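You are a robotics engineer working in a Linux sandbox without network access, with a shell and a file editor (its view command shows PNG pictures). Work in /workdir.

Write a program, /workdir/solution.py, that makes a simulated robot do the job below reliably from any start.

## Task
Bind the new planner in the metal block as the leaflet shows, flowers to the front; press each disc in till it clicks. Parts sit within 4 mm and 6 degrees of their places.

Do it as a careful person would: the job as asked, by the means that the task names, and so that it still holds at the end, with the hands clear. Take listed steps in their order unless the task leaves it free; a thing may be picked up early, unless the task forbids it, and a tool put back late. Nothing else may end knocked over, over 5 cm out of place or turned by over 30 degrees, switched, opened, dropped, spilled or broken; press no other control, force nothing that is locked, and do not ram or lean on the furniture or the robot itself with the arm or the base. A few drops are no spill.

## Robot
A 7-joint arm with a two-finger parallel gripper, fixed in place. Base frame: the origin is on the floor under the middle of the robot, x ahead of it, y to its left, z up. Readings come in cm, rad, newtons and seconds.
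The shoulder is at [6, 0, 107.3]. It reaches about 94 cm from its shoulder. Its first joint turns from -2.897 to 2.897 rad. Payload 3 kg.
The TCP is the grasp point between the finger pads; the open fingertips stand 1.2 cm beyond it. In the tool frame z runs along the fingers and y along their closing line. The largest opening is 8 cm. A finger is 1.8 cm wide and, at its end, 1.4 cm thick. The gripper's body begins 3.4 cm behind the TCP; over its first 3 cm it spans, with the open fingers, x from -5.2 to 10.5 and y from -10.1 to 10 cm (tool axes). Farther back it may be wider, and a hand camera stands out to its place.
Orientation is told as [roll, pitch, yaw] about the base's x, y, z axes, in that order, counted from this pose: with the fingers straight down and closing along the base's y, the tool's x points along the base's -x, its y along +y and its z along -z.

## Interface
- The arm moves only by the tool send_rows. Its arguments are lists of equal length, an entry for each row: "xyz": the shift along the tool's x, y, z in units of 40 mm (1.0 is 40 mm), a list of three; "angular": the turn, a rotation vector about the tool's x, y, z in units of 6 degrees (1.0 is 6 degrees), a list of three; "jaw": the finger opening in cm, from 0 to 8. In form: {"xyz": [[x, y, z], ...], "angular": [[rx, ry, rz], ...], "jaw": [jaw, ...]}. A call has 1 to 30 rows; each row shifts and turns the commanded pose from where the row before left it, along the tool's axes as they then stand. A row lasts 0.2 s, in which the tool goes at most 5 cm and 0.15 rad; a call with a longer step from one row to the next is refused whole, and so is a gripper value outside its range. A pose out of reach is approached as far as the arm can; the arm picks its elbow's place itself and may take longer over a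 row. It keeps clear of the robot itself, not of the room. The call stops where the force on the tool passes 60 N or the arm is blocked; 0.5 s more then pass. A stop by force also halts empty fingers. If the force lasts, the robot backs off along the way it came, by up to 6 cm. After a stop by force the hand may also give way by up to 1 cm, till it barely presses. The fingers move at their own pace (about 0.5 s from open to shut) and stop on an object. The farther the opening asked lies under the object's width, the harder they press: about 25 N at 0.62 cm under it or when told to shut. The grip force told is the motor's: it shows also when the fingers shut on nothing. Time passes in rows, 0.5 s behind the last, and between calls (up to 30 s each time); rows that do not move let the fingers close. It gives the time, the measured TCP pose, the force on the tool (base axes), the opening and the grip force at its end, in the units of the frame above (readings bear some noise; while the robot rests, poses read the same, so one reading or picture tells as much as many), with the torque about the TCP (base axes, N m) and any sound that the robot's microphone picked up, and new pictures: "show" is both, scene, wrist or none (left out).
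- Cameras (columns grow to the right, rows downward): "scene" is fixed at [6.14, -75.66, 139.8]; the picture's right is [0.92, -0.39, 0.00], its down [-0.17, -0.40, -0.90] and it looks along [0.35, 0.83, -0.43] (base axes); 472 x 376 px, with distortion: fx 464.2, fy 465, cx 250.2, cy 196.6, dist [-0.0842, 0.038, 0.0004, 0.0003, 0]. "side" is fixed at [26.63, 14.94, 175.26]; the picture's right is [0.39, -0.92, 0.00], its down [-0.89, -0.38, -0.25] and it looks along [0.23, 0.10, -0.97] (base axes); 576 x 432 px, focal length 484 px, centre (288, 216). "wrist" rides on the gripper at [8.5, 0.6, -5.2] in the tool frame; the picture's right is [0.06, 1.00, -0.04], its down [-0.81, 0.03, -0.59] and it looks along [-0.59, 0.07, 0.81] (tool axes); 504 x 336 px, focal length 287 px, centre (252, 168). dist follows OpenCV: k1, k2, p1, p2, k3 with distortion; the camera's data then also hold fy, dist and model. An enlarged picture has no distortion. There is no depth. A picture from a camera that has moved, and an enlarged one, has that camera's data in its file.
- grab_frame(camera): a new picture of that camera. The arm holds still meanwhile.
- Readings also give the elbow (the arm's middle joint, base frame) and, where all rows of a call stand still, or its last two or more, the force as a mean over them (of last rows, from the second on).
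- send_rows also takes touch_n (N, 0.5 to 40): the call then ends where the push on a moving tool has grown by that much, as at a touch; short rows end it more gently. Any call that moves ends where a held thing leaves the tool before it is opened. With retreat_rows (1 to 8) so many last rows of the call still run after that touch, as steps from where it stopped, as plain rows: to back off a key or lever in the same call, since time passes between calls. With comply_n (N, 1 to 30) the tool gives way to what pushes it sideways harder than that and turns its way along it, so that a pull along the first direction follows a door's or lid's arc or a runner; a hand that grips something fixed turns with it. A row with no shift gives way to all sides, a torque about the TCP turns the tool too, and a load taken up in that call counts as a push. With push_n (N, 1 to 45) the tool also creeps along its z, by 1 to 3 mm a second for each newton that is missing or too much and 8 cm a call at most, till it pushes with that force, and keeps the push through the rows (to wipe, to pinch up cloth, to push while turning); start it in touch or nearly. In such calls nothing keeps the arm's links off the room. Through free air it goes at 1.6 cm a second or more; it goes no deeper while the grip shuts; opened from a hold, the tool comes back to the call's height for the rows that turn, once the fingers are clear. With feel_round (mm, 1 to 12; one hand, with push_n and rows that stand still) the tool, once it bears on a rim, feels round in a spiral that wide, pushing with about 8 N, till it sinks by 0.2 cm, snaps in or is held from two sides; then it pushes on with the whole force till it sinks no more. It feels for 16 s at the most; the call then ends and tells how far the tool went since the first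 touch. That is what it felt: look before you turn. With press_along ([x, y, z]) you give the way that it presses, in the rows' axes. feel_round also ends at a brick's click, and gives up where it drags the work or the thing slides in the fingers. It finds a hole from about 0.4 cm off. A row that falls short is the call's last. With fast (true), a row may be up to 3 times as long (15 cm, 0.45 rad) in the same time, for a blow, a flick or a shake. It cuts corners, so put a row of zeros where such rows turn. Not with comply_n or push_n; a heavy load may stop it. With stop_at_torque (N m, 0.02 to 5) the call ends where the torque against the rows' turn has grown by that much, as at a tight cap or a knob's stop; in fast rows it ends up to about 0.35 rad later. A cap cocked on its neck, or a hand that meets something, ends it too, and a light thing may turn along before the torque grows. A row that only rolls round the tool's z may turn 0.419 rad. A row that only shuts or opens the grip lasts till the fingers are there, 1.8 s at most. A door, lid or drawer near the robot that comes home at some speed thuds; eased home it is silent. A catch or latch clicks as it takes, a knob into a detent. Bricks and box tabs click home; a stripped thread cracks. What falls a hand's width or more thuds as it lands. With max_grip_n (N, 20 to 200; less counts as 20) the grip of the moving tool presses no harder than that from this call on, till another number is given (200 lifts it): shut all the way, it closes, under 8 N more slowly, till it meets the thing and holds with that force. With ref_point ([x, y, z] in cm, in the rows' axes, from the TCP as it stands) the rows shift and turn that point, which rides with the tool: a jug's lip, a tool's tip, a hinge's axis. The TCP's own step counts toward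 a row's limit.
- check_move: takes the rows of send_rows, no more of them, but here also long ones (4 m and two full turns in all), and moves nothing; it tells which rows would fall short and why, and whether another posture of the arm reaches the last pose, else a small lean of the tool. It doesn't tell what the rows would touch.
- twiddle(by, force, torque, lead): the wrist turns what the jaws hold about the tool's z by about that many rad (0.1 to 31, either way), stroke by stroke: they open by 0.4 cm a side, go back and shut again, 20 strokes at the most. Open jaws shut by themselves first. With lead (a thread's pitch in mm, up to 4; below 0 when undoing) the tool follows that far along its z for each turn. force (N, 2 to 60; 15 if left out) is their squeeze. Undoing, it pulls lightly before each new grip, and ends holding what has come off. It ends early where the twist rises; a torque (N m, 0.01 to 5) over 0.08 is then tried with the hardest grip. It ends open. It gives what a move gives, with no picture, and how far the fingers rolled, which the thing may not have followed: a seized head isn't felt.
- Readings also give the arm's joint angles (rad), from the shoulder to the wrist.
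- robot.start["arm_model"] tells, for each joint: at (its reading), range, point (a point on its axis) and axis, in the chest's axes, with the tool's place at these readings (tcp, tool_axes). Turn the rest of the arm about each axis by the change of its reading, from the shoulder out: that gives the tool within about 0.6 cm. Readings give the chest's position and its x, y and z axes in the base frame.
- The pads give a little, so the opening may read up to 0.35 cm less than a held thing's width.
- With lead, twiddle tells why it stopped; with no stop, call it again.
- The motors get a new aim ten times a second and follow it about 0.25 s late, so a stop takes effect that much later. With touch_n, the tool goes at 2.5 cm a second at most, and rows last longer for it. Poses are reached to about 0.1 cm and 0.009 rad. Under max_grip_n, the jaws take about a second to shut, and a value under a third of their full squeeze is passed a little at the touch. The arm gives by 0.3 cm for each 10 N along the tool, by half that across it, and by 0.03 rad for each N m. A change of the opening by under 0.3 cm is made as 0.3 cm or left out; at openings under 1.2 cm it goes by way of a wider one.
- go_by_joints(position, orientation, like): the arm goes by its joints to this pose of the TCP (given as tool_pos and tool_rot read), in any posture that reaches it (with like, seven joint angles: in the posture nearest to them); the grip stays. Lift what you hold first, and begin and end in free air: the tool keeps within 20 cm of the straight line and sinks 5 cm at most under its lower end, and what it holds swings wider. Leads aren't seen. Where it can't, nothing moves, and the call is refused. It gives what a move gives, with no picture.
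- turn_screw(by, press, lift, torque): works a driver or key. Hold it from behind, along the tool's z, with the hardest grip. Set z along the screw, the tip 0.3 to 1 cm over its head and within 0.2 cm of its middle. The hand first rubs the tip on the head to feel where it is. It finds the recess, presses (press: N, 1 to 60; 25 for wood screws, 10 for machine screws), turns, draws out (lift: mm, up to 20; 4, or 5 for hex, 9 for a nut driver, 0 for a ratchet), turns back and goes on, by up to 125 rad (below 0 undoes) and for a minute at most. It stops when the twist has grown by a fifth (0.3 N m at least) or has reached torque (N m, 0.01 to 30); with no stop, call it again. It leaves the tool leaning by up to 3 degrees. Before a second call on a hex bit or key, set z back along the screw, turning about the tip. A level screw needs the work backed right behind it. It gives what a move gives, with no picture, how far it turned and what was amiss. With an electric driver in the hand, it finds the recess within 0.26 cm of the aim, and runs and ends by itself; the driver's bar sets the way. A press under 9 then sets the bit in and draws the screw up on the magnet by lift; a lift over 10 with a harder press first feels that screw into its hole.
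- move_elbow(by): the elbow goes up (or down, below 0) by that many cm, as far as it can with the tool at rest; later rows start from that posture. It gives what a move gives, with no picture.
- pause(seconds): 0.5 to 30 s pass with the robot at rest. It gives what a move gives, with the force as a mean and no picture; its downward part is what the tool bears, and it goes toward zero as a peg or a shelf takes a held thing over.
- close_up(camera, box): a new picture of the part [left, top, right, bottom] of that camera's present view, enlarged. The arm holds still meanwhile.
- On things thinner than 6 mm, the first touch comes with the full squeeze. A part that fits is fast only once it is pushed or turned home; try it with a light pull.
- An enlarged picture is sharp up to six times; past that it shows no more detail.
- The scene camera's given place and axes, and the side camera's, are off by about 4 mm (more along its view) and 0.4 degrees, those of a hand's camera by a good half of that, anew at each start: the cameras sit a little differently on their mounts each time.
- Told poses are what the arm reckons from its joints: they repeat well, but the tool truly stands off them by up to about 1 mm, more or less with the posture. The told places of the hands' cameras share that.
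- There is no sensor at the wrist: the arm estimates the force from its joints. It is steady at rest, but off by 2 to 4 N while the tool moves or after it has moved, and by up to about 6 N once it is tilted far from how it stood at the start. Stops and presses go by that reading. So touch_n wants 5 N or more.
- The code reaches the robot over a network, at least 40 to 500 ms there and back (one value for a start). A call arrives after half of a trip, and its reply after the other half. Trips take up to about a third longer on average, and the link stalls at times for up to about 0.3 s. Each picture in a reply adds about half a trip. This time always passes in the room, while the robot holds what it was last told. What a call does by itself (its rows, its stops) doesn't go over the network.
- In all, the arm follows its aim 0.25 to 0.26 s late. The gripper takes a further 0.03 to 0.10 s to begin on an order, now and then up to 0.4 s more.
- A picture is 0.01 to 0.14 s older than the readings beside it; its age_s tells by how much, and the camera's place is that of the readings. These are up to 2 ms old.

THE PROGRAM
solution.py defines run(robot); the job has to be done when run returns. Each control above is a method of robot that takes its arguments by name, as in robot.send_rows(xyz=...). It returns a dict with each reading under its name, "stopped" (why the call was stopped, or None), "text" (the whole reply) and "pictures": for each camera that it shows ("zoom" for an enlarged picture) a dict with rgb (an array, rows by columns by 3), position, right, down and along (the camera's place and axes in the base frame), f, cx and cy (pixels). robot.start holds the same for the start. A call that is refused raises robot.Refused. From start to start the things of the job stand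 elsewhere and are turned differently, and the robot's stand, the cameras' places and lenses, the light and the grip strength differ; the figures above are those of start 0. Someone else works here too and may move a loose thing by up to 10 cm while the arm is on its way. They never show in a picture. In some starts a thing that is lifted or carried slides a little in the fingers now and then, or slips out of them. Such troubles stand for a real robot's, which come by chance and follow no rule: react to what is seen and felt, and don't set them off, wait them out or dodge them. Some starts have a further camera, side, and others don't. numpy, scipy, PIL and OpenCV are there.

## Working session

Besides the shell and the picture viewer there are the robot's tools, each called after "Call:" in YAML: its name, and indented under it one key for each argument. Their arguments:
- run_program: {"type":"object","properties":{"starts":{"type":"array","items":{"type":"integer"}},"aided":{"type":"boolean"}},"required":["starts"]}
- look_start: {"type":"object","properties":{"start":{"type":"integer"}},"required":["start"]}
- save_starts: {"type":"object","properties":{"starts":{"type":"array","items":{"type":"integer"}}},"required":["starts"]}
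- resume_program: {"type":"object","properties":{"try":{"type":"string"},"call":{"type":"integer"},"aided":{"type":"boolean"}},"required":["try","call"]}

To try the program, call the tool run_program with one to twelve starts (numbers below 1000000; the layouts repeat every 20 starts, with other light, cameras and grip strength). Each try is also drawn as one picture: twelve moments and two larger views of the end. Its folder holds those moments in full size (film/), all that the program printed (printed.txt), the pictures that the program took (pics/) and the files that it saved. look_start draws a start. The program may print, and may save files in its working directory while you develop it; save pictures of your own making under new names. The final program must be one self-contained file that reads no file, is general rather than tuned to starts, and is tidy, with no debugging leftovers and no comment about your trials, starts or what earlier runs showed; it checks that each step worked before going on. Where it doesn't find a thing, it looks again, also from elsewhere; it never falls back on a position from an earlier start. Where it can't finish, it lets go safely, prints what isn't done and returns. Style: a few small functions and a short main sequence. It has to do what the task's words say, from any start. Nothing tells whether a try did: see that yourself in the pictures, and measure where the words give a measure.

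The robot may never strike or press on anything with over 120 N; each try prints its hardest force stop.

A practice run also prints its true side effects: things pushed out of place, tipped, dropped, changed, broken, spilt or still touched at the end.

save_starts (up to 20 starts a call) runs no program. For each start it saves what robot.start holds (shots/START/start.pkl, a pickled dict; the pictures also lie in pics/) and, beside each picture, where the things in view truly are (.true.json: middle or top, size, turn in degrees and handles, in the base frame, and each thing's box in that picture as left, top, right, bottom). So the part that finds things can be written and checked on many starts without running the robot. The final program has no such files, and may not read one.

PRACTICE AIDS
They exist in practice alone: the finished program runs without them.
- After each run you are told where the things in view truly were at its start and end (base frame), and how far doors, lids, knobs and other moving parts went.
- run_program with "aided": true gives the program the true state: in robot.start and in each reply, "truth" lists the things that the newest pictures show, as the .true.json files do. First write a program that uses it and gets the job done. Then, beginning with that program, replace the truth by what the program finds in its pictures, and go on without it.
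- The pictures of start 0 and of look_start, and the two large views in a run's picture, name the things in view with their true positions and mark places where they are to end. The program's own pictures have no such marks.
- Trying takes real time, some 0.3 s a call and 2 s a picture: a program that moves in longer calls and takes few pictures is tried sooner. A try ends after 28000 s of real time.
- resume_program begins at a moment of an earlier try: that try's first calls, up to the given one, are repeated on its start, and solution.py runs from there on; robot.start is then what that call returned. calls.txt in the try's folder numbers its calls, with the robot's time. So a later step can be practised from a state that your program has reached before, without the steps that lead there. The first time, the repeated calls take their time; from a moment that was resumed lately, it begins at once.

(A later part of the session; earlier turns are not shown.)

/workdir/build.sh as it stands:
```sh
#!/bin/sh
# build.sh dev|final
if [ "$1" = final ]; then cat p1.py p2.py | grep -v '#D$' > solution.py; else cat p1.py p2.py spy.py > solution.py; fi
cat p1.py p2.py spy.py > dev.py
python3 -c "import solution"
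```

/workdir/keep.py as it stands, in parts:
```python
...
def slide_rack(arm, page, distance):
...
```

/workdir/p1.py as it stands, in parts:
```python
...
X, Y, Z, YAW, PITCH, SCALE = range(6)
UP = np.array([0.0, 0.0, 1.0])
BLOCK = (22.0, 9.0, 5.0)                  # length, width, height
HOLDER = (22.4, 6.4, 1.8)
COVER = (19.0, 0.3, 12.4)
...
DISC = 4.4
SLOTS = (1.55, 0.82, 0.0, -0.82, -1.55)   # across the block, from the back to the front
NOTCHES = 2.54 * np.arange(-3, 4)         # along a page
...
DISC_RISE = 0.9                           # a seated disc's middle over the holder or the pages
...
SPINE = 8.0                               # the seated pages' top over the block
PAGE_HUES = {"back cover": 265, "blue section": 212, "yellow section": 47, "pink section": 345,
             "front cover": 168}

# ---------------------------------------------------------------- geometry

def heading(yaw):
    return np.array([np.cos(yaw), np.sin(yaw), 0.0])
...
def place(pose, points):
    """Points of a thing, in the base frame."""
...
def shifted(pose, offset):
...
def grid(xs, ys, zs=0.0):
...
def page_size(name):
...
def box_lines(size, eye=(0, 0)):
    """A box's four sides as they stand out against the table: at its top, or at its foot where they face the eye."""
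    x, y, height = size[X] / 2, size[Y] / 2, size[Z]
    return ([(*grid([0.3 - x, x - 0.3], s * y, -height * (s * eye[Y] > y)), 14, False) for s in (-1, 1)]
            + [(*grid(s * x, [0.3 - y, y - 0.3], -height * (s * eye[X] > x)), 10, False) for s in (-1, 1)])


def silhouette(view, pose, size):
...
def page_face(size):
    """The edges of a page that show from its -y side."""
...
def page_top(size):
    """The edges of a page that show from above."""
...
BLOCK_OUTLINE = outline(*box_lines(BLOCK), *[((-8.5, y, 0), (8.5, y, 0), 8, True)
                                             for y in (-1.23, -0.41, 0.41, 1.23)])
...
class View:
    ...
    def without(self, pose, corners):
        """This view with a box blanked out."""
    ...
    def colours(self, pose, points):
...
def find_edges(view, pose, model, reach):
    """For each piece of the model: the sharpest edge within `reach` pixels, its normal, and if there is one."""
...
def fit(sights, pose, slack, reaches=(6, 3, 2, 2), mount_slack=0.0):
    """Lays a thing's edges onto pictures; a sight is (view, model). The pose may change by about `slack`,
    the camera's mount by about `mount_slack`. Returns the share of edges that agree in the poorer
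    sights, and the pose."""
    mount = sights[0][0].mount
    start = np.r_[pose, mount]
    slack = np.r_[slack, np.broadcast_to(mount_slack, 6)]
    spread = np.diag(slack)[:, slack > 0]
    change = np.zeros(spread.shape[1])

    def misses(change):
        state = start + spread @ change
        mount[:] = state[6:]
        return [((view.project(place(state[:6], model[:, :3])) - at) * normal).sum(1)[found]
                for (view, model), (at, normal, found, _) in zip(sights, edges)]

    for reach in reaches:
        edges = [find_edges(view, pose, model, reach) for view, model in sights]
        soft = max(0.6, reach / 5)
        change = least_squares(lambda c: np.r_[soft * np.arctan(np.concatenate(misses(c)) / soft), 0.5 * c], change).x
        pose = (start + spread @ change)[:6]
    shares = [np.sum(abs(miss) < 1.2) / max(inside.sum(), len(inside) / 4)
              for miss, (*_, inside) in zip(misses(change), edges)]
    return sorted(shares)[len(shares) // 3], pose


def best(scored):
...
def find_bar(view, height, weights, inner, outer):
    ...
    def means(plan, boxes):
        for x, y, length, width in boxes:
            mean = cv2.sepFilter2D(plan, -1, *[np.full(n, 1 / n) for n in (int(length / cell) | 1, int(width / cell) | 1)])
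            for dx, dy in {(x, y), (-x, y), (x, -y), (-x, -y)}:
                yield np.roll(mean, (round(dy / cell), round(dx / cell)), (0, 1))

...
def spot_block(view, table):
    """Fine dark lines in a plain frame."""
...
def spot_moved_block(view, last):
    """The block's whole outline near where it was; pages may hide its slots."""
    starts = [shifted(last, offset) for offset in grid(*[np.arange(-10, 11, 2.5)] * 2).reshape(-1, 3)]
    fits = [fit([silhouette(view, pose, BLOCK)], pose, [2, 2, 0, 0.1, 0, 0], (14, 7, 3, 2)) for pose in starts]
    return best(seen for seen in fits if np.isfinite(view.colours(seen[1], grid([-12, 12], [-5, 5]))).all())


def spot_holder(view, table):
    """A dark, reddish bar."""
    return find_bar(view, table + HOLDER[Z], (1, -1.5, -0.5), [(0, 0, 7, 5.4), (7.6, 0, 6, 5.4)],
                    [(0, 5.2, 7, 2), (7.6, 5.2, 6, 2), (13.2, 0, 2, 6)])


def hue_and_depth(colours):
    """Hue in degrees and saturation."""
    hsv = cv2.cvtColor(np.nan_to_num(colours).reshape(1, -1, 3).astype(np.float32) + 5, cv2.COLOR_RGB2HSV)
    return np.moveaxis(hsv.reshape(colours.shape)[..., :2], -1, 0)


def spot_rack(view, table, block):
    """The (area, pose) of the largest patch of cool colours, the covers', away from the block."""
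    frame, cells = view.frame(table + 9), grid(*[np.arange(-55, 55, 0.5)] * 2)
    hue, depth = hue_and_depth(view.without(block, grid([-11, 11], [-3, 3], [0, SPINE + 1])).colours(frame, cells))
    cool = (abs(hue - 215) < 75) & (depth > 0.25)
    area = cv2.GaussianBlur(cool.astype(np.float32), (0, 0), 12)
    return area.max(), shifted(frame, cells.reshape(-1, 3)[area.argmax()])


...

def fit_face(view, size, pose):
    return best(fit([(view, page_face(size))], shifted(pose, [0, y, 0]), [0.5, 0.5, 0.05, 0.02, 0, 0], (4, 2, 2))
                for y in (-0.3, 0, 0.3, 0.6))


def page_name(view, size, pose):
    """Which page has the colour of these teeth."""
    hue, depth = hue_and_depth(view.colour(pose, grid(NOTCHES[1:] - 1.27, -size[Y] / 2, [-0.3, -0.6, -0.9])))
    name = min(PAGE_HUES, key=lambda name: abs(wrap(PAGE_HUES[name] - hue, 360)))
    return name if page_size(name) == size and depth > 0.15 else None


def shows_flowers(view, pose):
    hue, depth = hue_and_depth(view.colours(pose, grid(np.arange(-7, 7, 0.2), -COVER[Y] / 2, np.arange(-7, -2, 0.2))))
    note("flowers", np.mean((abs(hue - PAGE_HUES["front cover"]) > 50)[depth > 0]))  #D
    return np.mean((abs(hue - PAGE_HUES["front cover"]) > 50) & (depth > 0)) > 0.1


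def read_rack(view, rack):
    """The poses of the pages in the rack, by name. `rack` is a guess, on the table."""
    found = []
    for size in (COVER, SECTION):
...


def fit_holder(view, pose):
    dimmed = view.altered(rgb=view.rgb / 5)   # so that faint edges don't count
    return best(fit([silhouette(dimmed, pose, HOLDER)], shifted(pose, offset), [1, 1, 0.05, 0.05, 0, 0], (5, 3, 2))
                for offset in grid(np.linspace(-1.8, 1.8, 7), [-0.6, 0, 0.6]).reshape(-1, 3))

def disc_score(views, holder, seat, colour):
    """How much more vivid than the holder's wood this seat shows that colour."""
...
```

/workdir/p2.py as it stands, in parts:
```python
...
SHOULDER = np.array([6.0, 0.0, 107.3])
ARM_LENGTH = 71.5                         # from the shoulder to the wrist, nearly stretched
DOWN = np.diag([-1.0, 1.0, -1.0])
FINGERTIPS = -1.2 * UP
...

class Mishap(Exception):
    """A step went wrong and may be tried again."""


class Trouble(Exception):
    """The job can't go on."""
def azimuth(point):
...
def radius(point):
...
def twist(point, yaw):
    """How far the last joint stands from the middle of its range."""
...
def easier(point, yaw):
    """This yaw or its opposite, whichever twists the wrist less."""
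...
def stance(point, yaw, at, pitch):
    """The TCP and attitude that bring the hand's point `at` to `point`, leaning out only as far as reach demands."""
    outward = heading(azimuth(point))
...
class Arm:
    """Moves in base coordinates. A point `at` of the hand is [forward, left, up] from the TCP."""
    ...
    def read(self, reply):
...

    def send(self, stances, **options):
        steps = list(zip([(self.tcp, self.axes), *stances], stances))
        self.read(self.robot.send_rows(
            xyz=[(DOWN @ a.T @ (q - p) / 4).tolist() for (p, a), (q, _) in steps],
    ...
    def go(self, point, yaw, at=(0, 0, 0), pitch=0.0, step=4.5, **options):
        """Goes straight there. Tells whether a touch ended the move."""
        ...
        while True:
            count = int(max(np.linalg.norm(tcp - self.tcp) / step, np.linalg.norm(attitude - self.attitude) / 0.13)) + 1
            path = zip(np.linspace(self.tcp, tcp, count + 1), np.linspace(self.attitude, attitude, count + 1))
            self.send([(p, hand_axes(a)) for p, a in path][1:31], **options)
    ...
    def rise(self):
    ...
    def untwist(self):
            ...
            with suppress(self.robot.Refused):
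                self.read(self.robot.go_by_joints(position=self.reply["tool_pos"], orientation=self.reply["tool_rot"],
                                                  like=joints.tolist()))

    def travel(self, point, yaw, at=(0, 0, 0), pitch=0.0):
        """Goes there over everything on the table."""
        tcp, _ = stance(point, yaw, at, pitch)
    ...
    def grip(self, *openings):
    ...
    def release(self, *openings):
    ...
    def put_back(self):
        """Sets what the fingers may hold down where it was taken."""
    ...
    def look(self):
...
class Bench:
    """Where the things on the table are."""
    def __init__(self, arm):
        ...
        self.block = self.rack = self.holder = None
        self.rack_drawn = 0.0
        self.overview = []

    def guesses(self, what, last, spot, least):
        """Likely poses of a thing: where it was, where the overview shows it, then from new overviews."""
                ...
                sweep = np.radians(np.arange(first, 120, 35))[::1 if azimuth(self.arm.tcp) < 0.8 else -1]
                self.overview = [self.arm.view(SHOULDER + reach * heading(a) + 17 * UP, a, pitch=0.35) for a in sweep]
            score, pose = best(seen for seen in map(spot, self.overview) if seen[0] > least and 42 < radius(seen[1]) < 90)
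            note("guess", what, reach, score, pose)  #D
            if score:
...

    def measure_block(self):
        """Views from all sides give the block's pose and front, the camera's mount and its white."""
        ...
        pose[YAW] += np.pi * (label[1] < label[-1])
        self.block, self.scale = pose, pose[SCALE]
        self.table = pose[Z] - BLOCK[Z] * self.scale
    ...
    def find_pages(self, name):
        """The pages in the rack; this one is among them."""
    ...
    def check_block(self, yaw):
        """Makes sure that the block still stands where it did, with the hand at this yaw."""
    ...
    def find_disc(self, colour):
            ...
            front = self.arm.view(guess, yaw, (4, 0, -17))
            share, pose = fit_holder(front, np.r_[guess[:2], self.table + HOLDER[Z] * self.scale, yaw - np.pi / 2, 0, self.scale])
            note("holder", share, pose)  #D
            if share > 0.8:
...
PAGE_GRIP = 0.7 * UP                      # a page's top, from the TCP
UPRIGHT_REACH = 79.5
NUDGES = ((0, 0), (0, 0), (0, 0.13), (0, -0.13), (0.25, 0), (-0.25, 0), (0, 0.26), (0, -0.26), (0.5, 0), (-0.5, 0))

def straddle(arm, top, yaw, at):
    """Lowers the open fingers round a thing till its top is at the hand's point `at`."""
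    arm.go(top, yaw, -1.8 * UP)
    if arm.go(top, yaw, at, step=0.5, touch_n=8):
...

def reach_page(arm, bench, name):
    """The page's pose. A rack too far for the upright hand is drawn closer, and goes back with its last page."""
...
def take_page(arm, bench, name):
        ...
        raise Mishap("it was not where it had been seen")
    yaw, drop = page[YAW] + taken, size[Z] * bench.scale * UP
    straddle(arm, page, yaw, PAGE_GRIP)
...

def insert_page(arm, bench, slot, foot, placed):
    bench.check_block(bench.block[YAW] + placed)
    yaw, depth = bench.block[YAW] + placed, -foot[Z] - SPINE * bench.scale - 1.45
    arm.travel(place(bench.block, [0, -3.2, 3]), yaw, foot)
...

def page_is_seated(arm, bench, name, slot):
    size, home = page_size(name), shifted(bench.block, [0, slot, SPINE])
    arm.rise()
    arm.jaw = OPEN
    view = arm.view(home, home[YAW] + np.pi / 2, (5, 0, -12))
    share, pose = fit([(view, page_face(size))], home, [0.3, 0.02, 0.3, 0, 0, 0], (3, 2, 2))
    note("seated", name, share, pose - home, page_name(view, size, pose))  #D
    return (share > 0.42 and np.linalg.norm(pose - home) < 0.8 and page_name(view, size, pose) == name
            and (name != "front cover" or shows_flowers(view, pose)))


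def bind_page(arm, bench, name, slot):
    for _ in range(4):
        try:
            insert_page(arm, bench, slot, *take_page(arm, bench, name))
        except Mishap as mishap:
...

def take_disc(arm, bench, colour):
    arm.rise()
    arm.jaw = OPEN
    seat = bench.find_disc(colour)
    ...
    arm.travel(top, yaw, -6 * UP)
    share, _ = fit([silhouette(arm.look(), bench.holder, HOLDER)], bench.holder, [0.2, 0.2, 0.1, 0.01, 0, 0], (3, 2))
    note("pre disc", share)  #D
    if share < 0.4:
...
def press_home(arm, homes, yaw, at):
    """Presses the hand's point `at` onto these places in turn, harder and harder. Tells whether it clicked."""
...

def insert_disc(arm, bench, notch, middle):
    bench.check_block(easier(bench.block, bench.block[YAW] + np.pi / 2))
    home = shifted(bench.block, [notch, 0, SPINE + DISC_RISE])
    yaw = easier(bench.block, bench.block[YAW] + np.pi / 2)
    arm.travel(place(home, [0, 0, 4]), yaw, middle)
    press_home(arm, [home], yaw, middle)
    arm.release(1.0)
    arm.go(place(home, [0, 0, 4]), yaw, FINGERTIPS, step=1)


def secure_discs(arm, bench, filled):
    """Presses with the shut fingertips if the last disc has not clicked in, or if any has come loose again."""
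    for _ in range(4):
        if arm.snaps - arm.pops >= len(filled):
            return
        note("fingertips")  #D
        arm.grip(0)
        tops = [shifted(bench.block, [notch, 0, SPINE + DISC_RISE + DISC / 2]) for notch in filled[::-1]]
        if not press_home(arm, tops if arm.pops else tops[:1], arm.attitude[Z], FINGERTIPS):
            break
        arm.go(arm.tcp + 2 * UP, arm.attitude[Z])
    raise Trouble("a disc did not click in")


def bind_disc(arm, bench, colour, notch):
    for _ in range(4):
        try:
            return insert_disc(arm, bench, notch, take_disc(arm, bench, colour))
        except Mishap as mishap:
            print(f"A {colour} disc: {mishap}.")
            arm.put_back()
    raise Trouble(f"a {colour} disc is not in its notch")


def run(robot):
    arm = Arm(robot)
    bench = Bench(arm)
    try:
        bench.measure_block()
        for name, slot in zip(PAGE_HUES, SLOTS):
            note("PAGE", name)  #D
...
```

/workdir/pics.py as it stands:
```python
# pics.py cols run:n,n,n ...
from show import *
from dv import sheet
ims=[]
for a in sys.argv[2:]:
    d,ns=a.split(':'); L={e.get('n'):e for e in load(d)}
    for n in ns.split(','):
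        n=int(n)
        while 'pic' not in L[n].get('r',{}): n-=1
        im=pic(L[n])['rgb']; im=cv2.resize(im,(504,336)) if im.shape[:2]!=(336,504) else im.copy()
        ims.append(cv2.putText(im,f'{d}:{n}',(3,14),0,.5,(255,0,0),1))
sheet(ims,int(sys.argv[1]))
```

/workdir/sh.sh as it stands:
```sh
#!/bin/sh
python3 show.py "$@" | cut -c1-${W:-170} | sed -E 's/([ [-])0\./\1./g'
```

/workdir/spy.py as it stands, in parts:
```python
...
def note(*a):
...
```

```bash
cd /workdir; cmp p1.py p1_031.py; cmp p2.py p2_031.py; d=$(ls -td /tmp/bash_jobs.$UID/* | sed -n 2p); ls -la $d
```

```text
total 512
drwxr-xr-x   7 agent agent  4096 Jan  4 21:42 .
drwxr-xr-x  22 root  root   4096 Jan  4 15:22 ..
-rw-r--r--   1 agent agent  1211 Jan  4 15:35 an.py
-rwxr-xr-x   1 agent agent   211 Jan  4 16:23 build.sh
-rw-r--r--   1 agent agent  2042 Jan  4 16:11 cal.pkl
-rw-r--r--   1 agent agent 40479 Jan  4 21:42 dev.py
-rw-r--r--   1 agent agent   820 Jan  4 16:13 dv.py
-rw-r--r--   1 agent agent  1197 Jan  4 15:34 e1.py
-rw-r--r--   1 agent agent  1465 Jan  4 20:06 e10.py
-rw-r--r--   1 agent agent   895 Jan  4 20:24 e11.py
-rw-r--r--   1 agent agent  1288 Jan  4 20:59 e12.py
-rw-r--r--   1 agent agent   848 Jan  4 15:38 e2.py
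-rw-r--r--   1 agent agent  1939 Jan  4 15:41 e3.py
-rw-r--r--   1 agent agent  1992 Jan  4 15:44 e4.py
-rw-r--r--   1 agent agent  1869 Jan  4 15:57 e5.py
-rw-r--r--   1 agent agent   876 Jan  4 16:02 e6.py
-rw-r--r--   1 agent agent  1501 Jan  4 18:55 e7.py
-rw-r--r--   1 agent agent  1096 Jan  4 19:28 e8.py
-rw-r--r--   1 agent agent   395 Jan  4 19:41 e9.py
-rw-r--r--   1 agent agent  1771 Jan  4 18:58 ev.py
-rw-r--r--   1 agent agent  2333 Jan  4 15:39 fit0.py
-rw-r--r--   1 agent agent  1096 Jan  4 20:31 h1.py
-rw-r--r--   1 agent agent 32356 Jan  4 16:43 keep.py
-rw-r--r--   1 agent agent  2829 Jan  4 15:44 lib0.py
-rw-r--r--   1 agent agent   642 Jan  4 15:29 mont.py
-rw-r--r--   1 agent agent 15837 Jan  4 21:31 p1.py
-rw-r--r--   1 agent agent 15696 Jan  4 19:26 p1_025.py
-rw-r--r--   1 agent agent 15726 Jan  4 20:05 p1_028.py
-rw-r--r--   1 agent agent 15837 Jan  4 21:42 p1_031.py
-rw-r--r--   1 agent agent 11671 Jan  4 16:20 p1_old.py
-rw-r--r--   1 agent agent 23706 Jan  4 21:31 p2.py
-rw-r--r--   1 agent agent 22553 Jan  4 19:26 p2_025.py
-rw-r--r--   1 agent agent 23678 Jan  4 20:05 p2_028.py
-rw-r--r--   1 agent agent 23706 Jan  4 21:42 p2_031.py
drwxr-xr-x   2 agent agent  4096 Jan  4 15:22 pics
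-rw-r--r--   1 agent agent   449 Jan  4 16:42 pics.py
-rw-r--r--   1 agent agent  2479 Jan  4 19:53 res.py
drwxr-xr-x 131 agent agent  4096 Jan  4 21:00 runs
-rwxr-xr-x   1 agent agent    81 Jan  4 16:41 sh.sh
drwxr-xr-x  22 agent agent  4096 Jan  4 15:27 shots
-rw-r--r--   1 agent agent  1442 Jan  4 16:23 show.py
-rw-r--r--   1 agent agent 38203 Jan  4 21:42 solution.py
-rw-r--r--   1 agent agent   936 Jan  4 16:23 spy.py
-rw-r--r--   1 agent agent   899 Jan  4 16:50 st.py
drwxr-xr-x   3 agent agent  4096 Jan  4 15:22 start0
-rw-r--r--   1 agent agent  1170 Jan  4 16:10 t1.py
-rw-r--r--   1 agent agent  1046 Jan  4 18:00 t10.py
-rw-r--r--   1 agent agent   735 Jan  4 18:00 t11.py
-rw-r--r--   1 agent agent  1604 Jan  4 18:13 t12.py
-rw-r--r--   1 agent agent   935 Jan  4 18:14 t13.py
-rw-r--r--   1 agent agent   961 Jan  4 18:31 t14.py
-rw-r--r--   1 agent agent   664 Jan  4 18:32 t15.py
-rw-r--r--   1 agent agent   945 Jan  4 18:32 t16.py
-rw-r--r--   1 agent agent   776 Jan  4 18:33 t17.py
-rw-r--r--   1 agent agent   484 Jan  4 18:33 t18.py
-rw-r--r--   1 agent agent   977 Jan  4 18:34 t19.py
-rw-r--r--   1 agent agent   931 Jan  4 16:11 t2.py
-rw-r--r--   1 agent agent  1739 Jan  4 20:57 t20.py
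-rw-r--r--   1 agent agent   750 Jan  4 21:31 t21.py
-rw-r--r--   1 agent agent  1812 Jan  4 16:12 t3.py
-rw-r--r--   1 agent agent  1811 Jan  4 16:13 t4.py
-rw-r--r--   1 agent agent  1465 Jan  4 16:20 t5.py
-rw-r--r--   1 agent agent  1055 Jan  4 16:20 t6.py
-rw-r--r--   1 agent agent  1012 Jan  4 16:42 t7.py
-rw-r--r--   1 agent agent   991 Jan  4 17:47 t8.py
-rw-r--r--   1 agent agent  1048 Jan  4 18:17 t9.py
drwxr-xr-x   2 agent agent  4096 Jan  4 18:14 v
```

```bash
cd /workdir && cat > edlib.py <<'EOF'
def rep(s,a,b):
    assert s.count(a)==1,(s.count(a),a); return s.replace(a,b)
def between(s,a,b,new):
    i=s.index(a); j=s.index(b,i) if b else len(s); return s[:i]+new+s[j:]
EOF
cat > ed1.py <<'EOF'
from edlib import *
s=open('p1_031.py').read()
s=rep(s,"four sides as they stand out against the table","four sides against the table")
s=between(s,"    for reach in reaches:","        pose = (start + spread",'''    def costs(change, soft):
        return np.r_[soft * np.arctan(np.concatenate(misses(change)) / soft), 0.5 * change]

    for reach in reaches:
        edges = [find_edges(view, pose, model, reach) for view, model in sights]
        change = least_squares(costs, change, args=(max(0.6, reach / 5),)).x
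''')
s=between(s,"        for x, y, length, width in boxes:","            for dx, dy in",'''        for x, y, *size in boxes:
            counts = [int(extent / cell) | 1 for extent in size]
            mean = cv2.sepFilter2D(plan, -1, *[np.full(n, 1 / n) for n in counts])
''')
s=between(s,'def shows_flowers','def read_rack','''def shows_flowers(view, pose):
    """Whether the front cover's -y side has other colours than its own."""
    face = grid(np.arange(-7, 7, 0.2), -COVER[Y] / 2, np.arange(-7, -2, 0.2))
    hue, depth = hue_and_depth(view.colours(pose, face))
    note("flowers", np.mean((abs(hue - PAGE_HUES["front cover"]) > 50)[depth > 0]))  #D
    return np.mean((abs(hue - PAGE_HUES["front cover"]) > 50) & (depth > 0)) > 0.1


''')
s=between(s,"    hue, depth = hue_and_depth(view.without(block","    cool =",'''    rest = view.without(block, grid([-11, 11], [-3, 3], [0, SPINE + 1]))
    hue, depth = hue_and_depth(rest.colours(frame, cells))
''')
s=between(s,"def fit_face","def page_name",'''def fit_face(view, size, pose):
    starts = [shifted(pose, [0, y, 0]) for y in (-0.3, 0, 0.3, 0.6)]
    return best(fit([(view, page_face(size))], start, [0.5, 0.5, 0.05, 0.02, 0, 0], (4, 2, 2)) for start in starts)


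''')
s=between(s,"    return best(fit([silhouette(dimmed","def disc_score",'''    starts = [shifted(pose, [x, y, 0]) for x, y in product(np.linspace(-1.8, 1.8, 7), (-0.6, 0, 0.6))]
    return best(fit([silhouette(dimmed, pose, HOLDER)], start, [1, 1, 0.05, 0.05, 0, 0], (5, 3, 2))
                for start in starts)


''')
s=between(s,"    starts = [shifted(last, offset)","    fits =",'''    starts = [shifted(last, [x, y, 0]) for x, y in product(np.arange(-10, 11, 2.5), repeat=2)]
''')
s=between(s,"PAGE_HUES = {","\n\n# ------",'''
# In the leaflet's order: the pages with their hues, then the discs with their notches.
PAGE_HUES = {"back cover": 265, "blue section": 212, "yellow section": 47, "pink section": 345, "front cover": 168}
DISCS = [("gold", notch) for notch in NOTCHES[0::2]] + [("red", notch) for notch in NOTCHES[1::2]]
''')
s=s.replace('hue_and_depth','hue_saturation').replace('hue, depth =','hue, saturation =').replace('(depth > ','(saturation > ').replace('[depth > 0]','[saturation > 0]').replace('and depth > 0.15','and saturation > 0.15')
s=rep(s,'Hue in degrees and saturation.','Hues in degrees, and saturations from 0 to 1.')
s=rep(s,'def spot_holder','''def label_brightness(view, block, side):
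    """The middle of a flank against its ends; the front's label is dark."""
    middle, ends = (view.colour(block, grid(xs, side * BLOCK[Y] / 2, [-3, -2.5, -2])).sum()
                    for xs in (np.arange(-4, 4.1, 0.5), [-8, -7, 7, 8]))
    return middle / (ends + 1)


def spot_holder''')
open('p1.py','w').write(s)
EOF
cat > ed2.py <<'EOF'
from edlib import *
s=open('p2_031.py').read()
s=between(s,"DOWN = np.diag","\n\nclass Mishap",'''TOOL_AXES = np.diag([-1.0, 1.0, -1.0])    # in the hand's forward, left and up
FINGERTIPS = -1.2 * UP                    # from the TCP
OPEN = 8.0
MOUNT_SLACK = [0.25, 0.25, 0.35, 0.005, 0.005, 0.005]   # how far the camera's told place and axes may be off
''').replace('DOWN @','TOOL_AXES @')
s=rep(s,", leaning out only as far as reach demands","; it leans only as reach demands")
s=rep(s,"    def send(self, stances, **options):\n",'''    def send(self, stances, **options):
        """Runs through these (TCP, hand axes), a row each."""
''')
s=between(s,"            count = int(max(np.linalg","            path = zip",'''            distance, angle = np.linalg.norm(tcp - self.tcp), np.linalg.norm(attitude - self.attitude)
            count = int(max(distance / step, angle / 0.13)) + 1
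''')
s=between(s,"                self.read(self.robot.go_by_joints(","\n    def travel",'''                self.read(self.robot.go_by_joints(
                    position=self.reply["tool_pos"], orientation=self.reply["tool_rot"], like=joints.tolist()))
''')
s=between(s,"                self.overview = [self.arm.view(SHOULDER",'            note("guess"','''                self.overview = [self.arm.view(SHOULDER + reach * heading(yaw) + 17 * UP, yaw, pitch=0.35)
                                 for yaw in sweep]
            score, pose = best((score, pose) for score, pose in map(spot, self.overview)
                               if score > least and 42 < radius(pose) < 90)
''')
s=between(s,'    def measure_block','        self.block, self.scale = pose','''    def circle_block(self, pose):
        """Views from all sides, and among them those of the block's -y and +y flanks."""
        steep, level = [], {}
        for quarter in sorted((-1, 0, 1, 2), key=lambda k: twist(pose, pose[YAW] + k * np.pi / 2)):
            yaw = pose[YAW] + quarter * np.pi / 2
            if quarter % 2:
                steep.append(self.arm.view(pose, yaw, (8, 0, -26), 0.6))
            level[quarter] = self.arm.view(pose, yaw, (4 * (quarter % 2), 0, -13))
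        return [*steep, *level.values()], (level[1], level[-1])

    def measure_block(self):
        """Finds the block's pose and front, and from it the table's height, the camera's mount and its white."""
        arm = self.arm
        for pose in self.guesses("block", None, lambda view: spot_block(view, self.table), 0.5):
            views, flanks = self.circle_block(pose)
            sights = [(view, BLOCK_OUTLINE) for view in views]
            arm.mount[:] = 0
            _, pose = fit(sights, pose, [2, 2, 2, 0.1, 0, 0.05], (24, 16))
            share, pose = fit(sights, pose, [1, 1, 1, 0.05, 0, 0.05], (16, 8, 4, 2, 2), MOUNT_SLACK)
            front, back = (label_brightness(view, pose, side) for view, side in zip(flanks, (-1, 1)))
            note("block", share, pose, arm.mount, {-1: front, 1: back})  #D
            if share > 0.6 and abs(front - back) > 0.12:
                break
        pose[YAW] += np.pi * (back < front)
''')
s=between(s,"            share, pose = fit_holder(front",'            note("holder"','''            height = self.table + HOLDER[Z] * self.scale
            share, pose = fit_holder(front, np.r_[guess[:2], height, yaw - np.pi / 2, 0, self.scale])
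''')
s=between(s,"        self.rack_drawn = 0.0","    def guesses",'''        self.rack_drawn = 0.0                 # how far the rack has been drawn closer
        self.filled = []                      # the notches that have a disc
        self.overview = []

    def across(self):
        """The hand's yaw at which a held disc stands across the pages."""
        return easier(self.block, self.block[YAW] + np.pi / 2)

''')
s=between(s,"UPRIGHT_REACH = 79.5","\n\ndef straddle",'''UPRIGHT_REACH = 79.5                      # with the fingers straight down
NUDGES = ((0, 0), (0, 0), (0, 0.13), (0, -0.13), (0.25, 0), (-0.25, 0),   # along and across a slot, in turn
          (0, 0.26), (0, -0.26), (0.5, 0), (-0.5, 0))
''')
s=between(s,'def reach_page','    yaw, drop = page[YAW] + taken','''def slide_rack(arm, bench, page, distance):
    """Slides the rack away from the robot (or closer, below 0), with the fingers loosely round this page."""
    yaw = easier(page, page[YAW])
    arm.jaw = 2.4
    arm.travel(page, yaw, -4 * UP)
    straddle(arm, page, yaw, PAGE_GRIP)
    arm.grip(0.7)
    arm.go(shifted(page, [0, distance + 0.5 * np.sign(distance), 0]), yaw, PAGE_GRIP, step=0.4, touch_n=15)
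    arm.grip(3.4)
    arm.rise()
    bench.rack_drawn -= distance
    bench.rack = shifted(bench.rack, [0, distance, 0])


def reach_page(arm, bench, name):
    """The page's pose. A rack too far for the upright hand is drawn closer, and goes back with its last page."""
    for _ in range(3):
        arm.jaw = OPEN
        pages = bench.find_pages(name)
        page, farthest = pages[name], max(map(radius, pages.values()))
        room = (UPRIGHT_REACH - 1 - farthest) / max(np.sin(azimuth(page) - page[YAW]), 0.6)
        distance = min(room, bench.rack_drawn)
        if radius(page) < UPRIGHT_REACH and (name != "front cover" or distance < 1.5):
            return page
        slide_rack(arm, bench, min(pages.values(), key=radius), distance)
    raise Mishap("the rack would not slide")


def face_page(arm, size, rough):
    """A close view of a page's face, and its pose. The notches repeat, so a notch further on is compared too."""
    front = arm.view(rough, rough[YAW] + np.pi / 2, (6, 0, -11))
    share, page = fit_face(front, size, rough)
    rival_share, rival = best(fit_face(front, size, shifted(page, [x, 0, 0])) for x in NOTCHES[[2, 4]])
    share, page = fit_face(front, size, rival if rival_share > share + 0.1 else page)
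    front.share = share  #D
    if share < 0.5:
        raise Mishap("it was not where it had been seen")
    return front, page


def take_page(arm, bench, name):
    """Lifts the page out of the rack. Returns its foot in the hand, and the hand's turn against the block."""
    size, block = page_size(name), bench.block
    front, page = face_page(arm, size, reach_page(arm, bench, name))
    ways = [(twist(page, page[YAW] + taken) ** 8 + twist(block, block[YAW] + placed) ** 8, taken, placed)
            for taken, placed in product((0, np.pi), repeat=2)
            if name != "front cover" or (taken == placed) == shows_flowers(front, page)]
    _, taken, placed = min(ways)              # the way that twists the wrist least
    arm.jaw = 2.4
    arm.travel(page, page[YAW] + taken, -7 * UP)
    sights = [(front, page_face(size)), (arm.look(), page_top(size))]
    share, page = fit(sights, page, [0.5, 0.5, 0.2, 0.02, 0, 0], (4, 2, 2))
    note("edge", front.share, share, page)  #D
    if share < 0.2:
        raise Mishap("it was not where it had been seen")
''')
s=rep(s,"def insert_page(arm, bench, slot, foot, placed):\n",'''def insert_page(arm, bench, slot, foot, placed):
    """Lowers the page into its slot till the fingers near the other pages, and lets it slide home."""
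''')
s=between(s,'def page_is_seated','def bind_page','''def page_is_seated(arm, bench, name, slot):
    """Looks, if need be from two places, whether this page stands at home in its slot."""
    size, home = page_size(name), shifted(bench.block, [0, slot, SPINE])
    arm.rise()
    arm.jaw = OPEN
    for at in ((5, 0, -12), (5, 1.3, -8)):
        view = arm.view(home, home[YAW] + np.pi / 2, at)
        share, pose = fit([(view, page_face(size))], home, [0.3, 0.02, 0.3, 0, 0, 0], (3, 2, 2))
        note("seated", name, share, pose - home, page_name(view, size, pose))  #D
        if share > 0.42 and np.linalg.norm(pose - home) < 0.8 and page_name(view, size, pose) == name:
            return name != "front cover" or shows_flowers(view, pose)
    return False


''')
s=rep(s,"def take_disc(arm, bench, colour):\n",'''def take_disc(arm, bench, colour):
    """Lifts a disc of this colour out of the holder. Returns its middle in the hand."""
''')
s=between(s,"    share, _ = fit([silhouette(arm.look()",'    note("pre disc"','''    sight = silhouette(arm.look(), bench.holder, HOLDER)
    share, _ = fit([sight], bench.holder, [0.2, 0.2, 0.1, 0.01, 0, 0], (3, 2))
''')
s=between(s,'def insert_disc',None,'''def insert_disc(arm, bench, notch, middle):
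    bench.check_block(bench.across())
    home, yaw = shifted(bench.block, [notch, 0, SPINE + DISC_RISE]), bench.across()
    arm.travel(place(home, [0, 0, 4]), yaw, middle)
    press_home(arm, [home], yaw, middle)
    arm.release(1.0)
    arm.go(place(home, [0, 0, 4]), yaw, FINGERTIPS, step=1)
    bench.filled.append(notch)


def secure_discs(arm, bench):
    """Presses with the shut fingertips if the last disc has not clicked in, or if any has come loose again."""
    tops = [shifted(bench.block, [notch, 0, SPINE + DISC_RISE + DISC / 2]) for notch in bench.filled[::-1]]
    for _ in range(len(tops) + 3):
        if arm.snaps - arm.pops >= len(tops):
            return
        note("fingertips")  #D
        arm.grip(0)
        if not press_home(arm, tops if arm.pops else tops[:1], bench.across(), FINGERTIPS):
            break
        arm.go(arm.tcp + 2 * UP, bench.across())
    raise Trouble("a disc did not click in")


def bind_disc(arm, bench, colour, notch):
    for _ in range(4):
        try:
            if notch not in bench.filled:
                insert_disc(arm, bench, notch, take_disc(arm, bench, colour))
            return secure_discs(arm, bench)
        except Mishap as mishap:
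            print(f"A {colour} disc: {mishap}.")
            arm.put_back()
    raise Trouble(f"a {colour} disc is not in its notch")


# ---------------------------------------------------------------- the job

def run(robot):
    arm = Arm(robot)
    bench = Bench(arm)
    left = [*PAGE_HUES, *(f"{colour} disc" for colour, _ in DISCS)]
    try:
        bench.measure_block()
        for name, slot in zip(PAGE_HUES, SLOTS):
            note("PAGE", name)  #D
            bind_page(arm, bench, name, slot)
            del left[0]
        for colour, notch in DISCS:
            note("DISC", colour, notch)  #D
            bind_disc(arm, bench, colour, notch)
            del left[0]
    except (Trouble, robot.Refused) as trouble:
        print(f"Stopped: {trouble}. Not done: {', '.join(left)}.")
        arm.put_back()
    arm.rise()
    arm.jaw = arm.jaw and OPEN  #D
    arm.view(bench.block, bench.across(), (8, 0, -28), 0.6)  #D
''')
open('p2.py','w').write(s)
EOF
python3 ed1.py && python3 ed2.py && ./build.sh final && awk 'length>116{print FNR": "length": "$0}' solution.py; grep -n 'note(' solution.py; ./build.sh dev; cat p1.py p2.py spy.py h1.py > solution.py
```

```text
(no output)
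```

Call:
run_program:
  starts: [229,231,232,235,238]
  aided: true

```text
start 229: the program ran to its end; ended at 998 s after 622 calls; force stops 0; side effects: none; picture: runs/033_start229/film.png
truly, at the start (base frame, cm): binding block middle [70.9, 35.0, 75.6], turned -127.0 degrees; front cover middle [52.0, 65.0, 79.9], turned -78.0 degrees; pink section middle [60.0, 66.7, 79.5], turned 102.0 degrees; yellow section middle [56.1, 65.8, 79.5], turned 102.0 degrees; blue section middle [44.2, 63.3, 79.5], turned 102.0 degrees; back cover middle [48.0, 64.1, 79.9], turned -78.0 degrees; binding disc middle [74.9, 14.3, 75.8], turned -81.0 degrees; binding disc middle [76.9, 1.9, 75.8], turned -81.0 degrees; binding disc middle [75.4, 11.2, 75.8], turned -81.0 degrees; binding disc middle [77.9, -4.3, 75.8], turned -81.0 degrees; binding disc middle [77.4, -1.2, 75.8], turned -82.0 degrees; binding disc middle [75.9, 8.1, 75.8], turned -79.0 degrees; binding disc middle [76.4, 5.0, 75.8], turned -81.0 degrees; disc rack middle [76.5, 5.0, 73.9], turned -81.0 degrees
truly, at the end (base frame, cm): binding block middle [70.9, 35.0, 75.6], turned -127.0 degrees; front cover middle [69.7, 36.0, 79.9], turned -127.0 degrees; pink section middle [70.3, 35.5, 80.3], turned 53.0 degrees; yellow section middle [70.9, 35.0, 80.3], turned 53.0 degrees; blue section middle [71.6, 34.6, 80.3], turned 52.0 degrees; back cover middle [72.2, 34.0, 79.9], turned -127.0 degrees; binding disc middle [69.4, 33.0, 87.1], turned 53.0 degrees; binding disc middle [74.0, 39.1, 87.1], turned 53.0 degrees; binding disc middle [66.2, 28.9, 87.1], turned 53.0 degrees; binding disc middle [67.8, 30.9, 87.1], turned 53.0 degrees; binding disc middle [72.5, 37.1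, 87.1], turned 53.0 degrees; binding disc middle [70.9, 35.0, 87.1], turned 53.0 degrees; binding disc middle [75.6, 41.2, 87.1], turned 53.0 degrees; leaflet middle [92.3, 47.1, 86.7], turned -83.0 degrees; page rack middle [51.2, 64.5, 74.7], turned -79.0 degrees
The blue section: fake.
A gold disc: fake.

start 231: the program ran to its end; ended at 188 s after 91 calls; force stops 0; side effects: none; picture: runs/033_start231/film.png
truly, at the start (base frame, cm): binding block middle [51.2, 44.7, 76.9], turned -42.0 degrees; front cover middle [25.6, 60.4, 81.2], turned -63.0 degrees; pink section middle [33.0, 64.2, 80.9], turned 117.0 degrees; yellow section middle [18.5, 56.8, 80.9], turned 117.0 degrees; blue section middle [29.4, 62.4, 80.9], turned 117.0 degrees; back cover middle [22.0, 58.6, 81.2], turned -63.0 degrees; binding disc middle [46.5, 23.3, 77.1], turned -44.0 degrees; binding disc middle [55.6, 14.5, 77.1], turned -44.0 degrees; binding disc middle [48.8, 21.1, 77.1], turned -44.0 degrees; binding disc middle [53.3, 16.7, 77.1], turned -44.0 degrees; binding disc middle [51.1, 18.9, 77.1], turned -44.0 degrees; binding disc middle [60.1, 10.1, 77.1], turned -44.0 degrees; binding disc middle [57.9, 12.3, 77.1], turned -45.0 degrees; page rack middle [25.7, 60.5, 76.0], turned -63.0 degrees
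truly, at the end (base frame, cm): binding block middle [51.2, 44.7, 76.9], turned -42.0 degrees; front cover middle [25.6, 60.4, 81.2], turned -63.0 degrees; pink section middle [33.0, 64.2, 80.9], turned 117.0 degrees; yellow section middle [18.5, 56.8, 80.9], turned 117.0 degrees; blue section middle [29.3, 62.3, 80.9], turned 117.0 degrees; back cover middle [22.1, 58.6, 81.2], turned -63.0 degrees; binding disc middle [46.5, 23.3, 77.1], turned -44.0 degrees; binding disc middle [55.6, 14.5, 77.1], turned -44.0 degrees; binding disc middle [48.8, 21.1, 77.1], turned -44.0 degrees; binding disc middle [53.3, 16.7, 77.1], turned -44.0 degrees; binding disc middle [51.1, 18.9, 77.1], turned -44.0 degrees; binding disc middle [60.1, 10.1, 77.1], turned -44.0 degrees; binding disc middle [57.9, 12.3, 77.1], turned -45.0 degrees; leaflet middle [77.6, 56.2, 87.4], turned -37.0 degrees; page rack middle [25.7, 60.5, 76.0], turned -63.0 degrees; disc rack middle [53.4, 16.8, 75.2], turned -44.0 degrees
Stopped: the block was not found. Not done: back cover, blue section, yellow section, pink section, front cover, gold disc, gold disc, gold disc, gold disc, red disc, red disc, red disc.

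start 232: the program ran to its end; ended at 456 s after 275 calls; force stops 0; side effects: none; picture: runs/033_start232/film.png
truly, at the start (base frame, cm): binding block middle [38.3, 55.2, 77.0], turned 53.0 degrees; front cover middle [16.4, 72.4, 81.1], turned -50.0 degrees; pink section middle [19.4, 74.9, 80.8], turned -50.0 degrees; yellow section middle [10.6, 67.5, 80.8], turned 130.0 degrees; blue section middle [22.3, 77.4, 80.8], turned -50.0 degrees; back cover middle [13.4, 69.9, 81.1], turned -50.0 degrees; binding disc middle [57.0, 46.0, 77.2], turned 114.0 degrees; binding disc middle [60.5, 37.8, 77.2], turned 111.0 degrees; binding disc middle [58.1, 43.3, 77.2], turned 114.0 degrees; binding disc middle [61.7, 35.1, 77.2], turned -66.0 degrees; binding disc middle [64.1, 29.6, 77.2], turned -66.0 degrees; binding disc middle [59.3, 40.5, 77.2], turned -66.0 degrees; binding disc middle [62.9, 32.4, 77.2], turned -66.0 degrees; disc rack middle [60.5, 37.8, 75.4], turned -66.0 degrees
truly, at the end (base frame, cm): binding block middle [38.4, 55.2, 77.0], turned 53.0 degrees; front cover middle [16.2, 72.2, 81.1], turned -50.0 degrees; pink section middle [39.9, 55.8, 83.3], turned -127.0 degrees; yellow section middle [38.3, 55.1, 81.4], turned 53.0 degrees; blue section middle [37.8, 55.7, 81.4], turned -127.0 degrees; back cover middle [37.1, 56.1, 81.1], turned -127.0 degrees; binding disc middle [57.0, 46.0, 77.2], turned 114.0 degrees; binding disc middle [60.5, 37.8, 77.2], turned 111.0 degrees; binding disc middle [58.1, 43.3, 77.2], turned 114.0 degrees; binding disc middle [61.7, 35.1, 77.2], turned -66.0 degrees; binding disc middle [64.1, 29.6, 77.2], turned -66.0 degrees; binding disc middle [59.3, 40.5, 77.2],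 turned -66.0 degrees; binding disc middle [62.9, 32.4, 77.2], turned -66.0 degrees; page rack middle [16.3, 72.3, 76.2], turned -50.0 degrees; leaflet middle [65.3, 67.8, 87.4], turned -33.0 degrees
The blue section: fake.
Stopped: the pink section was not found. Not done: pink section, front cover, gold disc, gold disc, gold disc, gold disc, red disc, red disc, red disc.

start 235: the program ran to its end; ended at 656 s after 386 calls; force stops 0; side effects: none; picture: runs/033_start235/film.png
truly, at the start (base frame, cm): binding block middle [43.6, 56.0, 75.6], turned 45.0 degrees; front cover middle [24.0, 69.7, 79.8], turned -60.0 degrees; pink section middle [34.4, 75.7, 79.5], turned 120.0 degrees; yellow section middle [20.7, 67.8, 79.5], turned 120.0 degrees; blue section middle [30.9, 73.8, 79.5], turned 120.0 degrees; back cover middle [27.4, 71.7, 79.8], turned -60.0 degrees; binding disc middle [48.3, 31.1, 75.8], turned 129.0 degrees; binding disc middle [54.1, 24.0, 75.8], turned 129.0 degrees; binding disc middle [50.2, 28.8, 75.8], turned 129.0 degrees; binding disc middle [58.0, 19.3, 75.8], turned 129.0 degrees; binding disc middle [56.0, 21.7, 75.8], turned 130.0 degrees; binding disc middle [59.9, 16.9, 75.8], turned 127.0 degrees; binding disc middle [52.2, 26.4, 75.8], turned -49.0 degrees; disc rack middle [54.1, 24.0, 74.0], turned -51.0 degrees
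truly, at the end (base frame, cm): binding block middle [43.6, 56.0, 75.6], turned 45.0 degrees; front cover middle [24.4, 70.0, 79.8], turned -60.0 degrees; pink section middle [34.6, 75.9, 79.5], turned 120.0 degrees; yellow section middle [21.0, 68.0, 79.5], turned 120.0 degrees; blue section middle [31.2, 73.9, 79.5], turned 120.0 degrees; back cover middle [27.9, 72.0, 79.8], turned -60.0 degrees; binding disc middle [48.3, 31.1, 75.8], turned 129.0 degrees; binding disc middle [54.1, 24.0, 75.8], turned 129.0 degrees; binding disc middle [50.2, 28.8, 75.8], turned 129.0 degrees; binding disc middle [58.0, 19.3, 75.8], turned 129.0 degrees; binding disc middle [56.0, 21.7, 75.8], turned 130.0 degrees; binding disc middle [59.9, 16.9, 75.8], turned 127.0 degrees; binding disc middle [52.2, 26.4, 75.8], turned -49.0 degrees; page rack middle [27.8, 71.9, 74.8], turned -60.0 degrees; leaflet middle [69.7, 67.3, 85.7], turned -56.0 degrees
The back cover: it did not enter its slot.
The back cover: fake.
The back cover: it did not enter its slot.
The back cover: it did not enter its slot.
Stopped: the back cover is not in its slot. Not done: back cover, blue section, yellow section, pink section, front cover, gold disc, gold disc, gold disc, gold disc, red disc, red disc, red disc.

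start 238: the program ran to its end; ended at 1006 s after 616 calls; force stops 0; side effects: none; picture: runs/033_start238/film.png
truly, at the start (base frame, cm): binding block middle [35.8, 44.1, 77.4], turned 46.0 degrees; front cover middle [24.0, 74.0, 81.9], turned -51.0 degrees; pink section middle [27.3, 76.7, 81.5], turned -51.0 degrees; yellow section middle [17.5, 68.7, 81.5], turned 129.0 degrees; blue section middle [30.5, 79.4, 81.5], turned -51.0 degrees; back cover middle [20.7, 71.3, 81.9], turned -51.0 degrees; binding disc middle [48.5, 25.0, 77.6], turned -55.0 degrees; binding disc middle [56.1, 14.4, 77.6], turned -55.0 degrees; binding disc middle [50.4, 22.4, 77.6], turned -55.0 degrees; binding disc middle [58.0, 11.8, 77.6], turned -55.0 degrees; binding disc middle [52.3, 19.7, 77.6], turned -55.0 degrees; binding disc middle [59.9, 9.1, 77.6], turned -55.0 degrees; binding disc middle [54.2, 17.1, 77.6], turned -55.0 degrees
truly, at the end (base frame, cm): binding block middle [35.8, 44.1, 77.4], turned 46.0 degrees; front cover middle [36.9, 43.0, 81.9], turned 46.0 degrees; pink section middle [36.4, 43.5, 82.3], turned -134.0 degrees; yellow section middle [35.8, 44.1, 82.3], turned 46.0 degrees; blue section middle [35.1, 44.7, 82.3], turned -134.0 degrees; back cover middle [34.6, 45.2, 81.9], turned -134.0 degrees; binding disc middle [37.6, 46.1, 89.4], turned 47.0 degrees; binding disc middle [32.1, 40.3, 89.4], turned 47.0 degrees; binding disc middle [41.3, 49.9, 89.4], turned 47.0 degrees; binding disc middle [35.8, 44.1, 89.4], turned 47.0 degrees; binding disc middle [33.9, 42.2, 89.4], turned 46.0 degrees; binding disc middle [39.4, 48.0, 89.4], turned 47.0 degrees; binding disc middle [30.2, 38.4, 89.4], turned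 47.0 degrees; page rack middle [23.3, 73.6, 76.5], turned -50.0 degrees
The blue section: fake.
A gold disc: fake.
```

```bash
cd /workdir; for s in 231 232 235; do echo $s; ./sh.sh 033_start$s 0 260 | grep 'KICK\|check block\|guess block\|^[0-9]* block' | cut -c1-90 | head -12; done; python3 pics.py 3 033_start231:61,63,69 033_start235:65,67,63
```

```text
231
0 guess block 0 0 None
9 guess block 52 1.291 [51.238 44.372 79. 2.409 . 1.]
32 block 1. [51.196 44.584 79.144 2.41 . 1.016] [.221 .134 .222 .003 .003 .] {-1:0.984 1:0
48 KICK [-2.261 -2.837 . .073 . .]
51 check block .464 [-.045 .43 .] -.028
55 check block .476 [.097 -.006 .] .027
55 guess block 0 0 None
63 guess block 52 .854 [51.234 44.569 79.144 5.551 . 1.016]
67 check block .619 [-.216 3.557 .] -.076
77 guess block 58 .708 [51.664 45.155 79.144 5.551 . 1.016]
82 check block .381 [-.214 4.295 .] -.079
232
0 guess block 0 0 None
9 guess block 52 .647 [38.403 56.216 79. .942 . 1.]
32 block 1. [38.291 55.202 79.435 .926 . .965] [.006 -.041 .125 .006 -.006 .001] {-1:0.581
53 KICK [5.78 .156 . -.014 . .]
56 check block .517 [-1.078 -.045 .] .014
60 check block .3 [.31 -.048 .] .041
60 guess block 0 0 None
68 guess block 52 .979 [38.346 54.897 79.435 .925 . .965]
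72 check block .95 [-3.613 4.448 .] .009
103 check block .971 [.024 .014 .] -.002
135 check block .941 [1.058 .065 .] -.003
139 check block .65 [.019 -.03 .] -.01
235
0 guess block 0 0 None
9 guess block 52 1.042 [43.905 55.8 79. .785 . 1.]
32 block 1. [43.66 56.015 78.078 .789 . .985] [-.018 .284 -.382 .008 -.002 -.001] {-1:0.50
48 KICK [3.712 2.308 . -.142 . .]
51 check block .3 [-.287 -.088 .] -.014
55 check block .35 [.014 -.058 .] -.02
55 guess block 0 0 None
63 guess block 52 .958 [44.345 56.679 78.078 .787 . .985]
67 check block .75 [-3.344 .997 .] .143
167 check block .825 [.383 .012 .] -.003
171 check block .714 [-.114 .01 .] .
209 check block .854 [.367 .016 .] -.001
```

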